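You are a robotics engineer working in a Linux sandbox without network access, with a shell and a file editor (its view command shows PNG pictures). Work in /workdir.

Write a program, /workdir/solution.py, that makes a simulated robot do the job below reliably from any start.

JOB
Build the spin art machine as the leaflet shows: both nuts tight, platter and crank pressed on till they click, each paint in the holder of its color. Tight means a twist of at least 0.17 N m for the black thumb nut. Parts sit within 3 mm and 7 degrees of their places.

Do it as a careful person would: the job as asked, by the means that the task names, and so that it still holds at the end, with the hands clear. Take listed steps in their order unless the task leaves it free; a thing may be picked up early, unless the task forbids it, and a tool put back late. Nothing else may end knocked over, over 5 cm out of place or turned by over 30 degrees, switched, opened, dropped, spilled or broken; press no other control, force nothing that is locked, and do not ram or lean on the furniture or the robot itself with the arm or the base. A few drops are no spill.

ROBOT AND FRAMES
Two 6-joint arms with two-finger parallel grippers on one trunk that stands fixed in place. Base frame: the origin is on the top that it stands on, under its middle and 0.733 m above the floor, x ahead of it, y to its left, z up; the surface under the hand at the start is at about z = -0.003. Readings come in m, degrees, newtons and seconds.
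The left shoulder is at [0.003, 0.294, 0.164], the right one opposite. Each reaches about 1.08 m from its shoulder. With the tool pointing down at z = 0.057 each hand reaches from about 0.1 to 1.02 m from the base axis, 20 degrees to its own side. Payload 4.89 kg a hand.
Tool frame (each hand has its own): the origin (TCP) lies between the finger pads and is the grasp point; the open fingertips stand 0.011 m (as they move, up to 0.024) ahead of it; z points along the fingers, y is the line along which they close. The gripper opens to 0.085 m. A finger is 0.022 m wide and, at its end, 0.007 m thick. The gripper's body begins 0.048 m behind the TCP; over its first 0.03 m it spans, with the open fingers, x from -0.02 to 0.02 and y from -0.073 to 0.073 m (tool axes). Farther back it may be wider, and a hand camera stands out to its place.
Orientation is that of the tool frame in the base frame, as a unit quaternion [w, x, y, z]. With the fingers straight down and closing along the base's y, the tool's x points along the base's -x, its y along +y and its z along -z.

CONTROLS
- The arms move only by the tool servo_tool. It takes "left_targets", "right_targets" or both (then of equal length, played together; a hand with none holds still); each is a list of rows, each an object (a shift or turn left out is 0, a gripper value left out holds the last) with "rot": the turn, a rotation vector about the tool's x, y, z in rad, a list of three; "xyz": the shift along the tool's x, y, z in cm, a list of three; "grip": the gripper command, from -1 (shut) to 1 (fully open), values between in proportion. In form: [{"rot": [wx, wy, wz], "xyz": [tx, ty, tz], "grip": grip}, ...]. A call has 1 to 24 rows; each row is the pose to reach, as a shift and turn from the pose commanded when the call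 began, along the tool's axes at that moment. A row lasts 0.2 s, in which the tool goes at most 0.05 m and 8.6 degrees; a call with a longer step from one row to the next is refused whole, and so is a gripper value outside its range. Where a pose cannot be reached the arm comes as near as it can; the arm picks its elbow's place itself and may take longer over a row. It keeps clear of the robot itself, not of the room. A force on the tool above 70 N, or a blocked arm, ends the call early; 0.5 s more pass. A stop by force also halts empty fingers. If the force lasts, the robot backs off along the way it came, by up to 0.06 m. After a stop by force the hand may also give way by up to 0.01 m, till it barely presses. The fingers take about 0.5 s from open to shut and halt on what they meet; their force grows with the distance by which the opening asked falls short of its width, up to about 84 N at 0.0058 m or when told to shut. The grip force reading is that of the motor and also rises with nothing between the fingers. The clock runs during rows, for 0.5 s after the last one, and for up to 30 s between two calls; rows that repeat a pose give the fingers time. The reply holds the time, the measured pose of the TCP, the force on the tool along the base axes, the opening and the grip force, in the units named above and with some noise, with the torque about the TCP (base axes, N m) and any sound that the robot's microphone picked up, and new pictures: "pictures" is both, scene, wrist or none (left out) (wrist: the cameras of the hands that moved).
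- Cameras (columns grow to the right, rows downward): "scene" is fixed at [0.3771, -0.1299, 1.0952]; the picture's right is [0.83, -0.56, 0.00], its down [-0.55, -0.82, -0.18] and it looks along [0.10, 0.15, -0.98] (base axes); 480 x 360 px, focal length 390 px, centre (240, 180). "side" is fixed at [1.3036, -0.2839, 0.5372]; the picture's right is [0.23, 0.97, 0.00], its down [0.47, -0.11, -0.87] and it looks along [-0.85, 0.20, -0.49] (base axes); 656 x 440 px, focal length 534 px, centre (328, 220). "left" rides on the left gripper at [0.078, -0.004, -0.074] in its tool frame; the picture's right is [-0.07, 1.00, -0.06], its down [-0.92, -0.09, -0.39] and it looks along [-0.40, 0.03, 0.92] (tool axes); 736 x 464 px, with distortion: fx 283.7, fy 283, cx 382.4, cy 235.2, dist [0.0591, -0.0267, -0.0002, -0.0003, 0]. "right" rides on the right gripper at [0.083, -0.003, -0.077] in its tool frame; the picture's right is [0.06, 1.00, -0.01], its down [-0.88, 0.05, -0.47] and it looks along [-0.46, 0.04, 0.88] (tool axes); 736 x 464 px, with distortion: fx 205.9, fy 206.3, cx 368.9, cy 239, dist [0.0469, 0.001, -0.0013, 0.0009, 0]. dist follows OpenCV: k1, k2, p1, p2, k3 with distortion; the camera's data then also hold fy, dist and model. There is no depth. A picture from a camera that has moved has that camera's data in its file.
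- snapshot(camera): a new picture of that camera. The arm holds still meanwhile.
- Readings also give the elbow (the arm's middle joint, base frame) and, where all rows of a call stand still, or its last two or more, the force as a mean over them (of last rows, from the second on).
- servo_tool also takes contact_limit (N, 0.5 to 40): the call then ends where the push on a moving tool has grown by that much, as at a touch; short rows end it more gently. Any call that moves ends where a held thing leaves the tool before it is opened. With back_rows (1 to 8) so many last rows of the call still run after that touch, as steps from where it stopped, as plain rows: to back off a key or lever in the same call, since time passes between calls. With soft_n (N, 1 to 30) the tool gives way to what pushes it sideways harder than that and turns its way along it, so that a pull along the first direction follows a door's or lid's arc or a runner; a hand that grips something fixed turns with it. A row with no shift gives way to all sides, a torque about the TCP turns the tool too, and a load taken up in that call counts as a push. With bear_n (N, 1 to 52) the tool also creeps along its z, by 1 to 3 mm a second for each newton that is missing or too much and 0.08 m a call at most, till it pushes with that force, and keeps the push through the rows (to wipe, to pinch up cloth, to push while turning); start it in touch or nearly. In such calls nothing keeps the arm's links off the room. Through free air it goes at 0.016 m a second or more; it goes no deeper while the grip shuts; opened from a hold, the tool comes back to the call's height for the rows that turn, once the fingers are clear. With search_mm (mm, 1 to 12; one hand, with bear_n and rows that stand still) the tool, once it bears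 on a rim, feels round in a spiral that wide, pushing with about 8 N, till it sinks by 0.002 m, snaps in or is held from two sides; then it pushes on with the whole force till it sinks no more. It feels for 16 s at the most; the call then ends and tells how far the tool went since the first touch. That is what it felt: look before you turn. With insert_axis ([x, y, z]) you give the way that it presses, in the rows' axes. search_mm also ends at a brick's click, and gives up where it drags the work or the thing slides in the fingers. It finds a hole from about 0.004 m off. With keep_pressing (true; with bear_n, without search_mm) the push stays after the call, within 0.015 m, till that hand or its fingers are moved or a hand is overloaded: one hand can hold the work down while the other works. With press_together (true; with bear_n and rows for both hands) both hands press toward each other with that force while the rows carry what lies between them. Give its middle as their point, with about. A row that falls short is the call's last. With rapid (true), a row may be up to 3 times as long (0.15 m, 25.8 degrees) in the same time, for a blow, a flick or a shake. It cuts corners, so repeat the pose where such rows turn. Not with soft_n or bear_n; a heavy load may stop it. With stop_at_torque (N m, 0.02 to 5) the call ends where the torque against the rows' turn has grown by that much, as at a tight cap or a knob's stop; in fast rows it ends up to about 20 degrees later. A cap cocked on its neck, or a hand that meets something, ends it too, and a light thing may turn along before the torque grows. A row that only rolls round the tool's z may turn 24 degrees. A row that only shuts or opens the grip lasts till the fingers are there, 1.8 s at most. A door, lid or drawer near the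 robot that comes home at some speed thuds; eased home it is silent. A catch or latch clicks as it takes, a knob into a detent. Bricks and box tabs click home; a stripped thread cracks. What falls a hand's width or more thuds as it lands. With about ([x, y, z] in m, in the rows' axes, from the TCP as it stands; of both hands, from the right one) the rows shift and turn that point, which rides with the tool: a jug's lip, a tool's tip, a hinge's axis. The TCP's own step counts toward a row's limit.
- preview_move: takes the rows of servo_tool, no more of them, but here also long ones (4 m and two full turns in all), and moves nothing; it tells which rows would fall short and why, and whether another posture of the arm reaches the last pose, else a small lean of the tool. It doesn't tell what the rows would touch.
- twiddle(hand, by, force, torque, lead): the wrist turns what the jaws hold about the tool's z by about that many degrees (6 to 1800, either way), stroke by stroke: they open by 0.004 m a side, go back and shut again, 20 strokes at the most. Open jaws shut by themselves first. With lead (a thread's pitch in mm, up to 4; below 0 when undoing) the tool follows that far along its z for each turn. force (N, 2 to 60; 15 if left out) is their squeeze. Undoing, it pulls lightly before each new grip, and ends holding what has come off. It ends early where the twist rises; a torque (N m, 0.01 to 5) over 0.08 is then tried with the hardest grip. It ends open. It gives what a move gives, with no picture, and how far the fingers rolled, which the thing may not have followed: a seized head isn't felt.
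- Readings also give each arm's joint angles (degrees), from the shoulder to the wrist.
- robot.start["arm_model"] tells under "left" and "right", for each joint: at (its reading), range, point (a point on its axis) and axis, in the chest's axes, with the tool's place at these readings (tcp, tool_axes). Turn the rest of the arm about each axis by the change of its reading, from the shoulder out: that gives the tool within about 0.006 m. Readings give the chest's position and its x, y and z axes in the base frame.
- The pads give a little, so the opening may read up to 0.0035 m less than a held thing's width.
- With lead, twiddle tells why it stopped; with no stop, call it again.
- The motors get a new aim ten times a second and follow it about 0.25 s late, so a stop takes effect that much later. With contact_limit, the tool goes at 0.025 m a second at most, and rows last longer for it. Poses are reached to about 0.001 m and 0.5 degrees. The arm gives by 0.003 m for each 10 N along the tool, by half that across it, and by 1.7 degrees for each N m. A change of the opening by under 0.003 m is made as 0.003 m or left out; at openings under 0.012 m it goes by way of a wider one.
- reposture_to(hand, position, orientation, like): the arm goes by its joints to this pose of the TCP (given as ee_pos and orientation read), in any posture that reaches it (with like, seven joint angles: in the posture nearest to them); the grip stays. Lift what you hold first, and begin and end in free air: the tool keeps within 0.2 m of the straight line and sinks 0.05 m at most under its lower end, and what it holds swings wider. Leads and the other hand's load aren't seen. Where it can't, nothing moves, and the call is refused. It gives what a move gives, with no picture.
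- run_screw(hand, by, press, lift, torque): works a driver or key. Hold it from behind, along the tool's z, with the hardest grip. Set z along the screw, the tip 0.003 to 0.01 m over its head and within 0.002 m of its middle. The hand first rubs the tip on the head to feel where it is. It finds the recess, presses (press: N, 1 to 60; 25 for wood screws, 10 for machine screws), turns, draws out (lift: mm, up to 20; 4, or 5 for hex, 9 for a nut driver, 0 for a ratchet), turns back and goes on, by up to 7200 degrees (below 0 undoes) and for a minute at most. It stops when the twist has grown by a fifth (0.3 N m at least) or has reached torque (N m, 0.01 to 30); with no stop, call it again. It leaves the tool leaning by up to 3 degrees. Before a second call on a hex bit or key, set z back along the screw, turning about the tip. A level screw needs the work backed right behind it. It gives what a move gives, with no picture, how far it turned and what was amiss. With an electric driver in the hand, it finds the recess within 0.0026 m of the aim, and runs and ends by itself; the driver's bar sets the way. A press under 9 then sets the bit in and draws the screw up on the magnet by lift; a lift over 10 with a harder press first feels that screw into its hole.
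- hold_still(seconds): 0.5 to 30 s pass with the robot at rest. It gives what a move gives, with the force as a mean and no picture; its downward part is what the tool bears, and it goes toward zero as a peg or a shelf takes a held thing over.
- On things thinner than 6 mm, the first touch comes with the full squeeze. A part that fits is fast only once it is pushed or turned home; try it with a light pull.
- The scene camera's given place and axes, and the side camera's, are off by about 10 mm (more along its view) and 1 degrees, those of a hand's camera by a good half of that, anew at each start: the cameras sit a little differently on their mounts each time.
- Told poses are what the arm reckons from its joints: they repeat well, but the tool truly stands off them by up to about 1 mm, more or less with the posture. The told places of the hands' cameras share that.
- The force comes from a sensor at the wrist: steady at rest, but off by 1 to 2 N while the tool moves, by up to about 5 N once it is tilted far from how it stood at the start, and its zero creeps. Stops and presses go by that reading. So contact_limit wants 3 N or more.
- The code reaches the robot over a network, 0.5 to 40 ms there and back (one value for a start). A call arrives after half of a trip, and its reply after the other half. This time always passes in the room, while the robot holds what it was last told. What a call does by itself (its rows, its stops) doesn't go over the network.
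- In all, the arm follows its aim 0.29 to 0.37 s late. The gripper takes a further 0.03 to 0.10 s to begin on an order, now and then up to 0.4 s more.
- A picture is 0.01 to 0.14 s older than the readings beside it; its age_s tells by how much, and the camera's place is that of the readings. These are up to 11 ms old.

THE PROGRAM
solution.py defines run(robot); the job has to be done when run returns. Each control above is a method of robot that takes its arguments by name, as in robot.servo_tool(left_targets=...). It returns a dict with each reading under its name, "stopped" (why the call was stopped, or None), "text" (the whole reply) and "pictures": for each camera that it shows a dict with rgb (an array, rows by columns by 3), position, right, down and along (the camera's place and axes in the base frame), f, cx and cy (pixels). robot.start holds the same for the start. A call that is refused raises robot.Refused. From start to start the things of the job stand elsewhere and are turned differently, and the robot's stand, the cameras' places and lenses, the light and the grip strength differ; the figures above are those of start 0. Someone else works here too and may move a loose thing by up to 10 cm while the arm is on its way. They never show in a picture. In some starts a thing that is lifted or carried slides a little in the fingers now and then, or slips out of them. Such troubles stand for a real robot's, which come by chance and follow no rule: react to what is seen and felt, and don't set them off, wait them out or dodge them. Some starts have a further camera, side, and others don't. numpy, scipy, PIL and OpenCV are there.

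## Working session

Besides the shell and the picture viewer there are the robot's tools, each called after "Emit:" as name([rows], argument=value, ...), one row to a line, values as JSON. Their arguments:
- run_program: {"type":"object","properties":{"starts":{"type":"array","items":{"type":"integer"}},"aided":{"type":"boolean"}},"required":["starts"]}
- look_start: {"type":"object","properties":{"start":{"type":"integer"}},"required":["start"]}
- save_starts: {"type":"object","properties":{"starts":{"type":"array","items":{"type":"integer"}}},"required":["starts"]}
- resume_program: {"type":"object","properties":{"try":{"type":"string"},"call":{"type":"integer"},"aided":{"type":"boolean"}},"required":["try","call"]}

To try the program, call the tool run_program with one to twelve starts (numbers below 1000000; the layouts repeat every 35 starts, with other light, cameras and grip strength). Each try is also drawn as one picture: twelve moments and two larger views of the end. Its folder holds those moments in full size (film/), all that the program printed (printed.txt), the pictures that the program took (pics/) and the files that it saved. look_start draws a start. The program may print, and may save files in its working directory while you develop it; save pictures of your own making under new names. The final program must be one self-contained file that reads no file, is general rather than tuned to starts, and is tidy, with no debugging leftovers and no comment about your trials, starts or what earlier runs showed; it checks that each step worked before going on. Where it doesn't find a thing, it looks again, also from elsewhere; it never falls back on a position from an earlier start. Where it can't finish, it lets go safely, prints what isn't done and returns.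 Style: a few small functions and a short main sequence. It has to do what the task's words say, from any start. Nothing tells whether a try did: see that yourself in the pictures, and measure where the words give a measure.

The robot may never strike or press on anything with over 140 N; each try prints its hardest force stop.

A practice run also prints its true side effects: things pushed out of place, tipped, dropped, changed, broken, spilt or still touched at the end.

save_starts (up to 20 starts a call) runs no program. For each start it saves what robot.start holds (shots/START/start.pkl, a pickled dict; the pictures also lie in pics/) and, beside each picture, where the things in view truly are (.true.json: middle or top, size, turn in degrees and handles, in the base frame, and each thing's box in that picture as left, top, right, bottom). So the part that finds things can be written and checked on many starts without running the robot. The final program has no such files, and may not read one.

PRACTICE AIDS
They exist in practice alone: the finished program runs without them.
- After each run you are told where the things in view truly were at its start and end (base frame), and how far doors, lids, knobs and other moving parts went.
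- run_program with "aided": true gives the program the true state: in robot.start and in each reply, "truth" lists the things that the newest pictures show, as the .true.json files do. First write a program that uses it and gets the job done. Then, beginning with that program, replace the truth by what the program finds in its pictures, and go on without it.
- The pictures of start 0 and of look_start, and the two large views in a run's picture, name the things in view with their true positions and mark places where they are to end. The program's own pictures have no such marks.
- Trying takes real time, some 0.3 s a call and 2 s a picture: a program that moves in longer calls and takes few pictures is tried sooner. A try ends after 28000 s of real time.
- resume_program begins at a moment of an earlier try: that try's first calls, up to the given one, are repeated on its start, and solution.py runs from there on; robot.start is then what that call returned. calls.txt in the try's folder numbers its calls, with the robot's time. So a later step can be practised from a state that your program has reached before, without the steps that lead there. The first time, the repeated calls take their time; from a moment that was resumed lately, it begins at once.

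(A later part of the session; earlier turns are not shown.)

```bash
cd /workdir/dev; cat src/f_job.py
```

```text
# ---------------------------------------------------------------- taking and setting down

APPROACH, PLAY, TOUCH, STEEPEST = 0.04, 0.01, 6, 62
IN_HAND = (0.002, 0.002, 0.004, 0.05, 0.15, 0.05)


def can_fit(part, grip, pitch):
    return grip is part.grips[0] and abs(pitch) <= 45


def in_the_way(leaflet, arm, tool):
    """How far the arm comes within the leaflet's margin on its way to this pose."""
    return max(arm.crowding(at, [leaflet], 0.03) for at in (tool, shift(z=0.08) @ tool @ shift(z=-APPROACH)))


def plan_seat(bench, arm, load, gap):
    """The price of the best turn at which this arm can put a part that it holds so on its seat, and that turn."""
    obstacles = [body for body in bench.obstacles(arm) if body.name != load.name]
    tools = {yaw: bench.seat(load.name) @ turn(Z, yaw) @ inverse(load.frame) for yaw in PARTS[load.name].turns}
    middle = bench.base.point(y=-40)
    return cheapest([(abs(arm.roll(tool)) / 400 - 4 * (middle - tool[:3, 3]) @ tool[:3, 0] + 1, yaw)
                     for yaw, tool in tools.items()],
                    lambda yaw: 3 * sum(arm.crowding(shift(z=z) @ tools[yaw], obstacles, gap) for z in (0, 0.06)))


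def plan_grasp(bench, body, leaflet_price=0.8):
    """The best way to take a part: the arm, the tool's pose, the grip and the pitch."""
    part, seat_prices, choices = PARTS[body.name], {}, []
    obstacles = {arm: [replace(b, margin=0) if b is body else b for b in bench.obstacles(arm) if b.name != "leaflet"]
                 for arm in bench.arms}
    for grip in part.grips:
        for tool, pitch, price in grip.holds(body):
            price += tilt(tool @ DOWN) / 50 + abs(pitch) / 25 + 8 * abs(tool[2, 1]) + bench.random.uniform(0, 0.3)
            price += (bench.regrip_price - 1) * (not can_fit(part, grip, pitch))
            price += 9 * (not -40 < pitch < 63) + 5 * (not -40 < pitch < 76)
            choices += [(price + 10 * norm(tool[:2, 3] - arm.hub[:2]), (arm, tool, grip, pitch))
                        for arm in bench.arms if tilt(tool @ DOWN) < STEEPEST + 1]

    def surcharge(choice):
        arm, tool, grip, pitch = choice
        gap, load = grip.width * body.scale + PLAY, body.at(inverse(tool) @ body.frame)
        price = np.interp(arm.crowding(tool, obstacles[arm], gap), (0, 1.5, 1000), (0, 4.5, 8000))
        if price > 100:
            return 3 * price
        price += 8 * sum(norm((tried - tool) * (1, 1, 1, 20)) < 0.3 for tried in bench.tried_holds)
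        if can_fit(part, grip, pitch):
            key = arm, pitch, len(part.turns) == 1 and load.frame[0, 0] > 0
            if key not in seat_prices:
                seat_prices[key] = min(bench.regrip_price, plan_seat(bench, arm, load, gap)[0])
            price += seat_prices[key]
        price += leaflet_price * in_the_way(bench.leaflet, arm, tool)
        price += 0.5 * arm.crowding(tool, [b for b in obstacles[arm] if b.margin], gap, extra=0.003)
        return price + 3 * arm.crowding(tool @ shift(z=-APPROACH), obstacles[arm], gap)

    c, choice = cheapest(choices, surcharge)
    if not choice:
        raise Trouble(f"there is no way to take the {body.name}")
    log('grasp', body.name, 'at', body.position.round(4), 'tilt %.0f' % tilt(body.frame), choice[0].side, 'cost %.1f' % c, 'pitch', choice[3], 'tooltilt %.0f' % tilt(choice[1] @ DOWN), 'gripz', choice[2].z, 'crowd %.1f' % choice[0].crowding(choice[1], obstacles[choice[0]], choice[2].width * body.scale + PLAY), 'leaf %.0f' % choice[0].crowding(choice[1], [bench.leaflet]))  #D
    return choice


def slide_leaflet(bench, goal):
    """Takes the leaflet by its edge and slides it over the table to the goal."""
    spots = [(x, 0.28) for x in np.linspace(-0.195, 0.195, 5)] + [*itertools.product((-0.195, 0.195), (0.1, 0.2))]
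    edge = [shift(x, y, -0.001) @ turn(X, 90) @ turn(Y, pitch) @ turn(Z, flip) @ shift(z=-tip_reach(0))
            for x, y in spots for pitch in range(-90, 91, 15) for flip in (0, 180)]
    room = {arm: [body for body in bench.obstacles(arm) if body.name != "leaflet"] for arm in bench.arms}
    choices = [(bench.random.random() + 40 * hold[1, 3] + tilt(bench.leaflet.frame @ hold @ DOWN) / 10, (arm, hold))
               for arm in bench.arms for hold in edge]
    price, (arm, hold) = cheapest(choices, lambda choice: max(
        choice[0].crowding(sheet.frame @ choice[1] @ shift(z=z), [sheet, prop_of(sheet), *room[choice[0]]], 0.05)
        for sheet in (bench.leaflet, goal) for z in (0, -APPROACH)))
    log('slide leaflet', arm.side, 'cost %.1f' % price, hold[:2, 2:].round(2).ravel(), 'by', (goal.middle - bench.leaflet.middle).round(3), round(angle_between(goal.frame, bench.leaflet.frame)))  #D
    if price > 30:
        raise Trouble("the leaflet is out of reach")
    bench.go(arm, bench.leaflet.frame @ hold @ shift(z=-APPROACH), 0.05)
    if arm.move(bench.leaflet.frame @ hold, step=0.004, contact_limit=TOUCH):
        raise Trouble("the fingers met something on their way to the leaflet")
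    arm.set_gap(0)
    log('  gap %.1f' % (arm.gap / MM), arm.read('wrist_force'), view=arm.look(), bodies=[bench.leaflet])  #D
    if arm.grips:
        arm.move(goal.frame @ hold, step=0.003, contact_limit=15)
        bench.leaflet = goal.at(arm.tool @ inverse(hold))
    log('  gap %.1f' % (arm.gap / MM), arm.read('wrist_force'), arm.reply['stopped'])  #D
    release(arm, 0.05)
    bench.refind_leaflet()


def restore_leaflet(bench):
    def astray():
        return norm(bench.leaflet.points() - bench.leaflet_home.points(), axis=1).max() > 0.03

    bench.refind_leaflet()
    if astray():
        slide_leaflet(bench, bench.leaflet_home)
    if astray():
        raise Trouble("the leaflet is not back in its place")


def make_room(bench, body, tight_grasp):
    """Slides the leaflet, which stands in the upper arm's way to a part, as little as will do."""
    home, grasps = bench.leaflet_home, ((0, plan_grasp(bench, body, 0)), (3, tight_grasp))
    solids = [bench.board, *bench.loose.values(), Body("trunk", TRUNK)]
    solids += [Body("arm's foot", ARM_FOOT, pose(arm.hub * (1, 1, 0))) for arm in bench.arms]
    places = [(1, bench.base.point(x, 0, 60)) for x in (-POST_X, POST_X)]
    places += [(0.1, other.middle + 0.02 * Z) for other in bench.loose.values()]
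    choices = [(extra + 100 * np.hypot(x, y) + abs(yaw) / 3,
                (grasp, home.at(shift(x, y) @ turned_about(home.frame, turn(Z, yaw), home.middle))))
               for x, y in itertools.product(np.linspace(-0.1, 0.1, 21), repeat=2) for yaw in (0, -6, 6, -12, 12)
               for extra, grasp in grasps]

    def surcharge(choice):
        (taker, tool, _, _), sheet = choice
        stand = [sheet, prop_of(sheet)]
        foot = stand[1].points()
        if any(solid.distance(foot).min() < 0.004 for solid in solids) or in_the_way(sheet, taker, tool) > 20:
            return np.inf
        price = in_the_way(sheet, taker, tool) + in_the_way(replace(sheet, margin=0.03), taker, tool) / 5
        price += sum(arm.crowding(arm.rest, stand) for arm in bench.arms)
        return price + sum(weight * min(arm.crowding(arm.rolled(place, -Z, 0), stand) for arm in bench.arms)
                           for weight, place in places)

    c, choice = cheapest(choices, surcharge)
    log('make room cost %.1f' % c)  #D
    if choice:
        slide_leaflet(bench, choice[1])


def lift(bench, arm):
    """Lifts the held part, and first draws it out from under the bridge or the splash guard."""
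    roofs = [body for body in bench.machine() if body.shape in (BRIDGE, GUARD)]
    column = arm.held.points()[:, None] + np.arange(0.008, 0.08, 0.002)[:, None] * Z
    ways = [(by, by * np.r_[way, 0]) for by in np.arange(0, 0.09, 0.01) for way in circle(np.arange(12) * np.pi / 6)]
    out = cheapest(ways, lambda way: sum(roof.distance(column + way).min() < 0 for roof in roofs))[1]
    if out.any():
        log('  drawing out', out.round(3))  #D
        arm.move(pose(out + 0.004 * unit(out) + 0.002 * Z) @ arm.tool, step=0.004, contact_limit=TOUCH)
    arm.move(shift(z=0.03) @ arm.tool, step=0.01)


def pick(bench, name):
    """Takes a loose part. Gives the arm, and whether the part can go to its seat as it is held."""
    part, body = PARTS[name], bench.locate(name)
    grasp = arm, tool, grip, pitch = plan_grasp(bench, body)
    if in_the_way(bench.leaflet, arm, tool) > bench.leaflet.margin / MM:
        make_room(bench, body, grasp)
        body = bench.locate(name)
        arm, tool, grip, pitch = plan_grasp(bench, body)
    if in_the_way(bench.leaflet, arm, tool) > 30:
        raise Trouble(f"the {name} is out of reach")
    width = grip.width * body.scale
    others = [other for other in bench.things() if other is not body]
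    gap = cheapest([(0, width + PLAY), (1, width + 0.4 * PLAY)], lambda gap: arm.crowding(tool, others, gap))[1]
    log('  opening', round((gap - width) / MM))  #D
    bench.go(arm, tool @ shift(z=-APPROACH), gap)
    view = arm.look()
    seen = fit(body, [view], (3, 2, 2), (0.001, 0.001), pose())
    log('  before grasp %.2f' % presence(seen, [view], part.colour), ((seen.position - body.position) / MM).round(1), view=view, bodies=[body])  #D
    bench.tried_holds.append(tool)
    if (presence(seen, [view], part.colour) < max(0.08, 0.25 / len(bench.tried_holds))
            or norm(seen.position - body.position) > 0.002):
        raise Trouble(f"the {name} has moved")
    arm.move(tool, step=0.004, contact_limit=TOUCH)
    short = (inverse(arm.tool) @ tool)[2, 3]
    log('  short by %.1f' % (short / MM), arm.reply['stopped'])  #D
    if short > 0.003:
        raise Trouble(f"the fingers met something on their way to the {name}")
    arm.set_gap(width - 0.0025 if part.soft else 0)
    log('  gap %.1f of %.1f' % (arm.gap / MM, width / MM), arm.read('gripper_force'), arm.read('wrist_force'))  #D
    if not (arm.grips and abs(arm.gap - width) < 0.0025):
        raise Trouble(f"the fingers missed the {name}")
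    arm.load = bench.loose.pop(name).at(shift(z=short) @ inverse(tool) @ body.frame)
    lift(bench, arm)
    return arm, can_fit(part, grip, pitch) and plan_seat(bench, arm, arm.load, width + PLAY)[0] < bench.regrip_price


def check_load(view):
    """Makes sure that the held part is still there, and has at most sunk a little between the pads."""
    arm, tool = view.arm, view.hand.frame
    held, colour = arm.load.at(tool @ arm.load.frame), PARTS[arm.load.name].colour
    sunk = [held.at(shift(z=-drop) @ held.frame) for drop in (0, 0.002, 0.004)]
    kept = max(presence(fit(body, [view], (3, 2, 2), np.divide(IN_HAND, 8), tool), [view], colour) for body in sunk)
    log('  load %.2f' % kept, 'gap %.1f' % (arm.gap / MM), arm.read('gripper_force'), view=view, bodies=[held])  #D
    if not arm.grips:
        raise Trouble(f"the {held.name} is no longer in the fingers")
    if kept > SURE:
        return
    slides = [held.at(shift(z=-drop) @ tool @ turned_about(arm.load.frame, turn(Y, pitch), 0.015 * Z))
              for drop in (0, 0.004, 0.008, -0.004) for pitch in (0, -8, 8)]
    slides = [fit(body, [view], slack=IN_HAND, about=tool) for body in slides]
    sureness, slid = top([(presence(body, [view], colour), body) for body in slides])[0]
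    aside = norm(np.cross(slid.position - held.position, unit(view.eye - held.position)))
    tipped = tilt(inverse(held.frame) @ slid.frame)
    log('  slid? %.2f' % sureness, ((slid.position - held.position) @ tool[:3, :3] / MM).round(1), 'aside %.1f tip %.1f' % (aside / MM, tipped))  #D
    if sureness > kept + 0.2 and (aside > 0.003 or tipped > 6):
        arm.load = slid.at(inverse(tool) @ slid.frame)
        raise Trouble(f"the {held.name} has slid in the fingers")


def release(arm, by=PLAY):
    """Opens the fingers a little and draws them back."""
    arm.load = None
    arm.set_gap(arm.gap + by)
    with suppress(Trouble):
        arm.move(arm.tool @ shift(z=-APPROACH), step=0.01)


def ways_to_rest(load):
    """How a held part can be let go, lying or about upright: a price, its turn and the tool's turn to take it again."""
    def price_lying(rest):
        tool = rest @ inverse(load.frame)
        return np.ptp(load.at(rest).bounds[:, 2]) / MM + 100 * abs(tool[2, 1]) + tilt(tool @ DOWN) / 20

    lying = min((turn(X, 90) @ turn(Z, spin) for spin in range(0, 360, 3)), key=price_lying)
    ways = [(30, lying, turn(Z, 90) @ DOWN @ turn(Y, -36))]
    lean, upright = max(0, tilt(inverse(load.frame) @ DOWN) - STEEPEST), load.at(pose())
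    if lean < 0.7 * heading((upright.middle[2], (load.shape[0].r + load.shape[0].hy) * load.scale)):
        ways.append((0, turn(unit(np.cross(Z, load.frame[2, :3])), lean), DOWN))
    return ways


def set_down(bench, arm):
    """Puts the held part on a free spot of the board from which it is easily taken again."""
    load, things, obstacles, choices = arm.load, bench.things(), bench.obstacles(arm), []
    spots = bench.board.to_world(at_height(bench.random.uniform(-1, 1, (600, 2)) * (370, 115), 0))
    room = np.min([body.distance(spots) for body in things], 0).clip(0, 0.12)
    prices = 10 * norm(spots - bench.base.position, axis=1) - 100 * room
    places = [(prices[i], pose(spots[i]) @ turn(Z, yaw))
              for i in np.argsort(prices)[:60:3] for yaw in range(0, 360, 20)]
    for extra, rest, again in ways_to_rest(load):
        rest = pose(-np.r_[load.at(rest).middle[:2], load.at(rest).bounds[0, 2]]) @ rest
        choices += [(price + extra, (place @ rest, place @ shift(z=0.03) @ again)) for price, place in places]

    def surcharge(choice):
        frame, again = choice
        tool, points = frame @ inverse(load.frame), load.at(frame).points()
        price = sum(max(0, 0.03 - body.distance(points).min()) for body in things)
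        price += bench.board.distance(at_height(points[:, :2], bench.board.position[2])).max()
        crowding = sum(arm.crowding(tool @ shift(z=z), obstacles, arm.gap + PLAY) for z in (0, -APPROACH))
        return price / MM + 3 * crowding + min(30, arm.crowding(again, obstacles, extra=0.015))

    c, (frame, _) = cheapest(choices, surcharge)
    tool = frame @ inverse(load.frame)
    log('set down', load.name, frame[:3, 3].round(3), 'cost %.1f tilt %.0f tooltilt %.0f' % (c, tilt(frame), tilt(tool @ DOWN)))  #D
    bench.go(arm, shift(z=0.025) @ tool)
    arm.move(shift(z=-0.001) @ tool, step=0.002, contact_limit=4)
    log('  at %.1f' % ((arm.tool[2, 3] - tool[2, 3]) / MM), arm.read('wrist_force'))  #D
    bench.loose[load.name] = load.at(frame)
    release(arm)


# ---------------------------------------------------------------- building

def come_alongside(bench, arm, goal):
    """Carries a paint to the outer side of its holder, so that it goes round the machine rather than over it."""
    x, y, _ = bench.base.to_model(arm.held.position)
    holder_x = bench.seats[arm.load.name][0]
    for along in [np.sign(x) * 200] * bool(y > HOLDER_Y + 25) + [holder_x]:
        stops = [(-out / 100, pose(bench.base.point(along, -out) - bench.base.point(holder_x)) @ goal)
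                 for out in (0, 30, 50, 70)]
        price, stop = cheapest(stops, lambda tool: arm.crowding(tool, bench.obstacles(arm), None, 0.015, True))
        log('along cost %.0f' % (price + 107), along)  #D
        if price < 1:
            bench.go(arm, stop)


def insert(bench, arm):
    """Lowers the held part onto its seat; feels for the hole, or turns the teeth into mesh, where it is held up."""
    name, part = arm.load.name, PARTS[arm.load.name]
    free = part.entry - part.seat[2]

    def over(height):
        return shift(z=height * MM) @ bench.seat(name) @ turn(Z, yaw) @ inverse(arm.load.frame)

    def height():
        return (arm.held.position[2] - bench.seat(name)[2, 3]) / bench.base.scale

    yaw = plan_seat(bench, arm, arm.load, arm.gap + PLAY)[1]
    if name in PAINTS:
        come_alongside(bench, arm, over(free + 22))
    check_load(bench.hover(arm, lambda: over(free + 22)))
    arm.move(over(free + 8), step=0.01)
    view = arm.look()
    check_load(view)
    bench.track_base([view])
    arm.move(over(free + 6), step=0.01)
    for attempt in range(5):
        rest = (part.stands_off - 1.5 - height()) * bench.base.scale
        arm.move(shift(z=rest) @ arm.tool, step=0.002, contact_limit=TOUCH)
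        log('  lowered to %.1f' % height(), arm.read('wrist_force'), 'off', ((arm.held.position - bench.seat(name)[:3, 3]) / MM)[:2].round(1))  #D
        if height() < min(part.stands_off + (2.3 if attempt < 2 else 6), free - 1.5):
            return
        down = (-arm.tool[2, :3]).tolist()
        if "gear" in name and height() < 14:
            turns = (1 + attempt / 2) * np.r_[0:9:1.5, 9:-9:-1.5, -9:1:3]
            arm.follow([turned_about(arm.tool, turn(Z, by), arm.held.position) for by in turns], bear_n=4,
                       insert_axis=down)
        else:
            arm.send([{}] * 2, bear_n=10, search_mm=3, insert_axis=down)
        log('  felt to %.1f' % height(), arm.reply['stopped'], 'off', ((arm.held.position - bench.seat(name)[:3, 3]) / MM)[:2].round(1))  #D
    raise Trouble(f"the {name} does not go down on its seat")


def place(bench, name):
    """Brings a part to its seat, by way of the board as often as it takes to hold it right."""
    for _ in range(5):
        arm, ready = pick(bench, name)
        if ready:
            for either in bench.arms:
                either.clicks = 0
            insert(bench, arm)
            bench.loose[name] = arm.held
            release(arm)
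            if not bench.confirm(name, arm):
                raise Trouble(f"the {name} is not on its seat")
            return
        set_down(bench, arm)
    raise Trouble(f"the {name} cannot be held right")


def reach_over(bench, point, gap, rolls):
    """Brings the arm that suits best over a point, fingers down, with room at the first of the rolls that has it."""
    position = point + tip_reach(gap) * Z
    choices = [(10 * norm(point[:2] - arm.hub[:2]), (arm, span)) for arm in bench.arms for span in rolls]
    c, (arm, span) = cheapest(choices, lambda choice: max(choice[0].crowding(
        choice[0].rolled(position, -Z, roll), bench.obstacles(choice[0]), gap) for roll in choice[1]))
    log('reach over', arm.side, 'cost %.1f' % c, span)  #D
    local = bench.base.to_model(position)
    bench.hover(arm, lambda: arm.rolled(bench.base.to_world(local) + 0.03 * Z, -Z, span[0]), gap)
    return arm, arm.rolled(bench.base.to_world(local), -Z, span[0])


def touch(bench, arm, tool):
    """Feels for a top with the shut fingers, near this pose. Gives its height in the base's model."""
    arm.move(shift(z=0.008) @ tool, 0, step=0.01)
    arm.move(shift(z=-0.01) @ tool, step=0.001, contact_limit=4)
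    return bench.base.to_model(apply(arm.tool, tip_reach(0) * Z))[2]


def press_home(bench, name):
    """Presses on the part's hub, harder and harder, till it clicks."""
    top_z = PARTS[name].seat[2] + max(piece.z1 for piece in PARTS[name].shape if not piece.x)
    arm, tool = reach_over(bench, bench.base.point(*PARTS[name].seat[:2], top_z + 1), 0,
                           [(roll,) for roll in (0, 45, -45, 90, -90)])
    before = touch(bench, arm, tool)
    log('  top at %.2f' % (before - top_z), arm.read('wrist_force'), 'clicks', [a.clicks for a in bench.arms])  #D
    for force in 20, 35, 45, 52, 52:
        arm.send([{}] * 8, bear_n=force)
        log('  pressed', force, arm.read('wrist_force'), arm.reply.get('heard'))  #D
        clicked = any(either.clicks for either in bench.arms)
        if clicked:
            break
    after = touch(bench, arm, tool)
    log('  top at %.2f' % (after - top_z), arm.read('wrist_force'))  #D
    arm.move(shift(z=0.04) @ tool, step=0.02)
    if not clicked and before - after < 0.8:
        raise Trouble(f"the {name} has not clicked")


def hold_base(bench, worker, x):
    """The other hand presses on the bridge, away from the post at x, so that the base cannot turn."""
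    arm = next(other for other in bench.arms if other is not worker)
    obstacles = bench.obstacles(arm)[:-1] + [worker.envelope(worker.tool)]
    choices = [(10 * norm(lean + Z) - 5 * share, arm.rolled(bench.base.point(-share * x, 0, BRIDGE_TOP + 8)
                                                            - tip_reach(0) * lean, lean, roll))
               for share in (0.66, 0.18) for lean in LEANS for roll in range(-150, 151, 30)]
    c, tool = cheapest(choices, lambda choice: arm.crowding(choice, obstacles, 0))
    log('hold', arm.side, 'cost %.1f tilt %.0f' % (c, tilt(tool @ DOWN)))  #D
    arm.travel(shift(z=0.005) @ tool, obstacles, 0)
    if not arm.move(shift(z=-0.015) @ tool, step=0.002, contact_limit=TOUCH):
        raise Trouble("the holding hand finds no bridge")
    arm.send([{}] * 5, bear_n=12, keep_pressing=True, insert_axis=(-tool[2, :3]).tolist())
    log('  holds with', arm.read('wrist_force'))  #D
    return arm, obstacles


def tighten(bench, name):
    """Runs a nut down its post till it takes the twist, while the other hand holds the machine."""
    x, _, seat_z = PARTS[name].seat
    arm, tool = reach_over(bench, bench.base.point(x, 0, seat_z + NUT[0].z1 + 6), 0, [(-75, 0, 75, 140, -140)])
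    rise = touch(bench, arm, tool) - seat_z - NUT[0].z1
    log('  nut stands off %.2f' % rise)  #D
    arm.move(shift(z=0.012) @ tool, step=0.01)
    arm.set_gap(0.034)
    grip = shift(z=-NUT[0].z1 * bench.base.scale) @ tool
    if rise < -3 or arm.move(grip, step=0.003, contact_limit=TOUCH):
        raise Trouble(f"the {name} is not on its post")
    holder, obstacles = hold_base(bench, arm, x)
    for _ in range(6):
        arm.reply = arm.robot.twiddle(hand=arm.side, by=1800, force=20, torque=0.25, lead=1)
        log('  twiddle', arm.reply.get('fingers rolled'), arm.reply.get('strokes'), arm.reply['stopped'], 'sunk %.1f' % ((grip[2, 3] - arm.tool[2, 3]) / MM), arm.reply.get('heard'), arm.reply[holder.side + '_wrist_force'])  #D
        if arm.reply["stopped"]:
            break
        arm.move(shift(z=grip[2, 3] - arm.tool[2, 3]) @ arm.tool)
    tight = "torque asked" in str(arm.reply["stopped"])
    arm.move(shift(z=0.012) @ tool, step=0.01)
    holder.move(holder.tool @ shift(z=-APPROACH), step=0.02)
    holder.travel(holder.rest, obstacles)
    arm.set_gap(0)
    rise = touch(bench, arm, tool) - seat_z - NUT[0].z1
    log('  nut stands off %.2f' % rise)  #D
    arm.move(shift(z=0.03) @ tool, step=0.02)
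    if not tight or abs(rise) > 2:
        raise Trouble(f"the {name} is not tight")


def back_off(bench):
    """After a mishap: sets down what is held, and frees and lifts the fingers."""
    for arm in sorted(bench.arms, key=lambda a: bool(a.load)):
        if arm.load and arm.grips:
            with suppress(Trouble):
                arm.move(shift(z=0.05) @ arm.tool, step=0.005)
        elif arm.load or arm.tool[2, 3] < bench.base.position[2] + 0.12:
            if arm.load:
                fall = arm.held.bounds[0, 2] - bench.board.position[2]
                bench.loose[arm.load.name] = arm.held.at(shift(z=-fall) @ arm.held.frame)
            release(arm)
        if arm.stops_near(arm.tool) > 2:
            arm.unfold()
        if arm.load:
            set_down(bench, arm)


def persist(bench, step, *arguments):
    """Tries a step till it works."""
    for attempt in range(10):
        try:
            if attempt:
                back_off(bench)
            return step(bench, *arguments)
        except (Trouble, bench.arms[0].robot.Refused) as trouble:
            print(f"Trying again: {trouble}")
            log('TROUBLE', trouble)  #D
    raise Hopeless("too many mishaps")


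def assemble(bench, name, finish):
    if not bench.confirm(name):
        place(bench, name)
    if finish:
        finish(bench, name)


def clear_up(bench):
    """Puts the leaflet back if it was moved, and takes the hands clear. Gives what could not be done."""
    chores = [("putting the leaflet back", restore_leaflet)] * (bench.leaflet is not bench.leaflet_home)
    for chore, *step in chores + [(f"parking the {arm.side} arm", Bench.park, arm) for arm in bench.arms]:
        try:
            persist(bench, *step)
        except Hopeless:
            yield chore


STEPS = {"purple gear": None, "green gear": None, "orange gear": None, "bridge": None,
         "first nut": tighten, "second nut": tighten, "splash guard": None, "crank": press_home, "platter": press_home,
         "red paint": None, "yellow paint": None, "blue paint": None}


def run(robot):
    bench, left_to_do = Bench(robot), list(STEPS)
    hook(robot, bench, left_to_do)  #D
    try:
        if not bench.loose:  #D
            persist(bench, Bench.get_to_know)  #U
        while left_to_do:
            log('=====', left_to_do[0], save=(bench, left_to_do))  #D
            persist(bench, assemble, left_to_do[0], STEPS[left_to_do[0]])
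            left_to_do.pop(0)
    except Hopeless as reason:
        print(f"Giving up: {reason}")
        with suppress(Hopeless):
            persist(bench, back_off)
    left_to_do += clear_up(bench)
    print(f"Not done: {', '.join(left_to_do)}." if left_to_do else "The spin art machine is built.")
```

```bash
cd /workdir; grep -n -v -E "seek|  up [0-9]" runs/021_start188/log.txt | sed -n '/===== crank/,$p' | head -70; ls runs/021_start188 | head -20; cat runs/021_start188/printed.txt
```

```text
166: 327  853 ===== crank
167: 327  853 inspect [ 0.641 -0.466  0.005] right cost 6 dist 0.11 [-0. -0. -1.]
170: 335  868 grasp crank at [ 0.621  -0.479   0.0143] tilt 92 right cost 20.1 pitch -35 tooltilt 57 gripz 10 crowd 0.8 leaf 0
171: 335  868   opening 10
172: 337  878   before grasp 0.72 [0.2 0.1 0. ] [o052]
173: 338  881   short by 0.5 None
174: 339  882   gap 15.6 of 15.2 90.8 [ 2.   1.7 -1.5]
175: 340  884 set down crank [0.507 0.211 0.005] cost 1.3 tilt 0 tooltilt 35
176: 341  892     heard thud
177: 341  892 TROUBLE something slipped out of the right hand
178: 342  893     heard thud
179: 343  895 inspect [ 0.516 -0.41   0.005] right cost 5 dist 0.11 [-0. -0. -1.]
180: 350  904 inspect [ 0.575 -0.029  0.005] right cost 6 dist 0.30 [-0. -0. -1.]
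181: 359  916 inspect [ 0.583 -0.329  0.005] right cost 5 dist 0.30 [-0. -0. -1.]
182: 368  926 inspect [0.568 0.271 0.005] left cost 5 dist 0.30 [-0. -0. -1.]
215: 378  943 inspect [0.399 0.316 0.005] left cost 4 dist 0.12 [-0. -0. -1.]
218: 385  962 inspect [ 0.537 -0.009  0.005] right cost 6 dist 0.30 [-0. -0. -1.]
219: 395  982 inspect [ 0.545 -0.309  0.005] right cost 5 dist 0.30 [-0. -0. -1.]
220: 404  993 inspect [0.53  0.291 0.005] left cost 5 dist 0.30 [-0. -0. -1.]
240: 414 1010 inspect [ 0.353 -0.607  0.005] right cost 6 dist 0.13 [-0.24 -0.   -0.97]
245: 423 1034 inspect [ 0.577 -0.02   0.005] right cost 7 dist 0.30 [-0. -0. -1.]
246: 432 1054 inspect [ 0.585 -0.32   0.005] right cost 5 dist 0.30 [-0. -0. -1.]
247: 441 1064 inspect [0.569 0.28  0.005] left cost 5 dist 0.30 [-0. -0. -1.]
267: 451 1080 inspect [ 0.372 -0.618  0.005] right cost 6 dist 0.14 [-0.24 -0.   -0.97]
274: 459 1102 inspect [ 0.564 -0.038  0.005] right cost 6 dist 0.30 [-0. -0. -1.]
275: 468 1130 inspect [ 0.572 -0.338  0.005] right cost 5 dist 0.30 [-0. -0. -1.]
276: 477 1140 inspect [0.557 0.262 0.005] left cost 5 dist 0.30 [-0. -0. -1.]
296: 487 1158 inspect [ 0.541 -0.057  0.005] right cost 6 dist 0.30 [-0. -0. -1.]
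297: 498 1184 inspect [ 0.549 -0.356  0.005] right cost 5 dist 0.30 [-0. -0. -1.]
298: 507 1194 inspect [0.534 0.243 0.005] left cost 5 dist 0.30 [-0. -0. -1.]
318: 517 1212 inspect [ 0.516 -0.015  0.005] right cost 6 dist 0.30 [-0. -0. -1.]
319: 528 1238 inspect [ 0.524 -0.315  0.005] right cost 5 dist 0.30 [-0. -0. -1.]
320: 537 1249 inspect [0.509 0.285 0.005] left cost 5 dist 0.30 [-0. -0. -1.]
340: 547 1265 inspect [0.924 0.209 0.005] left cost 14 dist 0.12 [-0.   -0.45 -0.89]
349: 555 1284 inspect [ 0.581 -0.074  0.005] right cost 6 dist 0.30 [-0. -0. -1.]
350: 566 1321 inspect [ 0.589 -0.374  0.005] right cost 5 dist 0.30 [-0. -0. -1.]
351: 575 1331 inspect [0.574 0.226 0.005] left cost 5 dist 0.30 [-0. -0. -1.]
384: 585 1349 inspect [0.404 0.326 0.005] left cost 4 dist 0.13 [-0. -0. -1.]
387: 592 1368 inspect [ 0.526 -0.101  0.005] right cost 6 dist 0.30 [-0. -0. -1.]
388: 602 1389 inspect [ 0.533 -0.401  0.005] right cost 5 dist 0.30 [-0. -0. -1.]
389: 611 1399 inspect [0.518 0.199 0.005] left cost 5 dist 0.30 [-0. -0. -1.]
409: 621 1416 inspect [0.916 0.052 0.005] left cost 22 dist 0.18 [ 0.64 -0.   -0.77]
calls.txt
film
film.png
log.txt
o001.jpg
o002.jpg
o003.jpg
o004.jpg
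o005.jpg
o006.jpg
o007.jpg
o008.jpg
o009.jpg
o010.jpg
o011.jpg
o012.jpg
o013.jpg
o014.jpg
o015.jpg
o016.jpg
Trying again: something slipped out of the right hand
Giving up: the crank is not to be found
Not done: crank, platter, red paint, yellow paint, blue paint.
```

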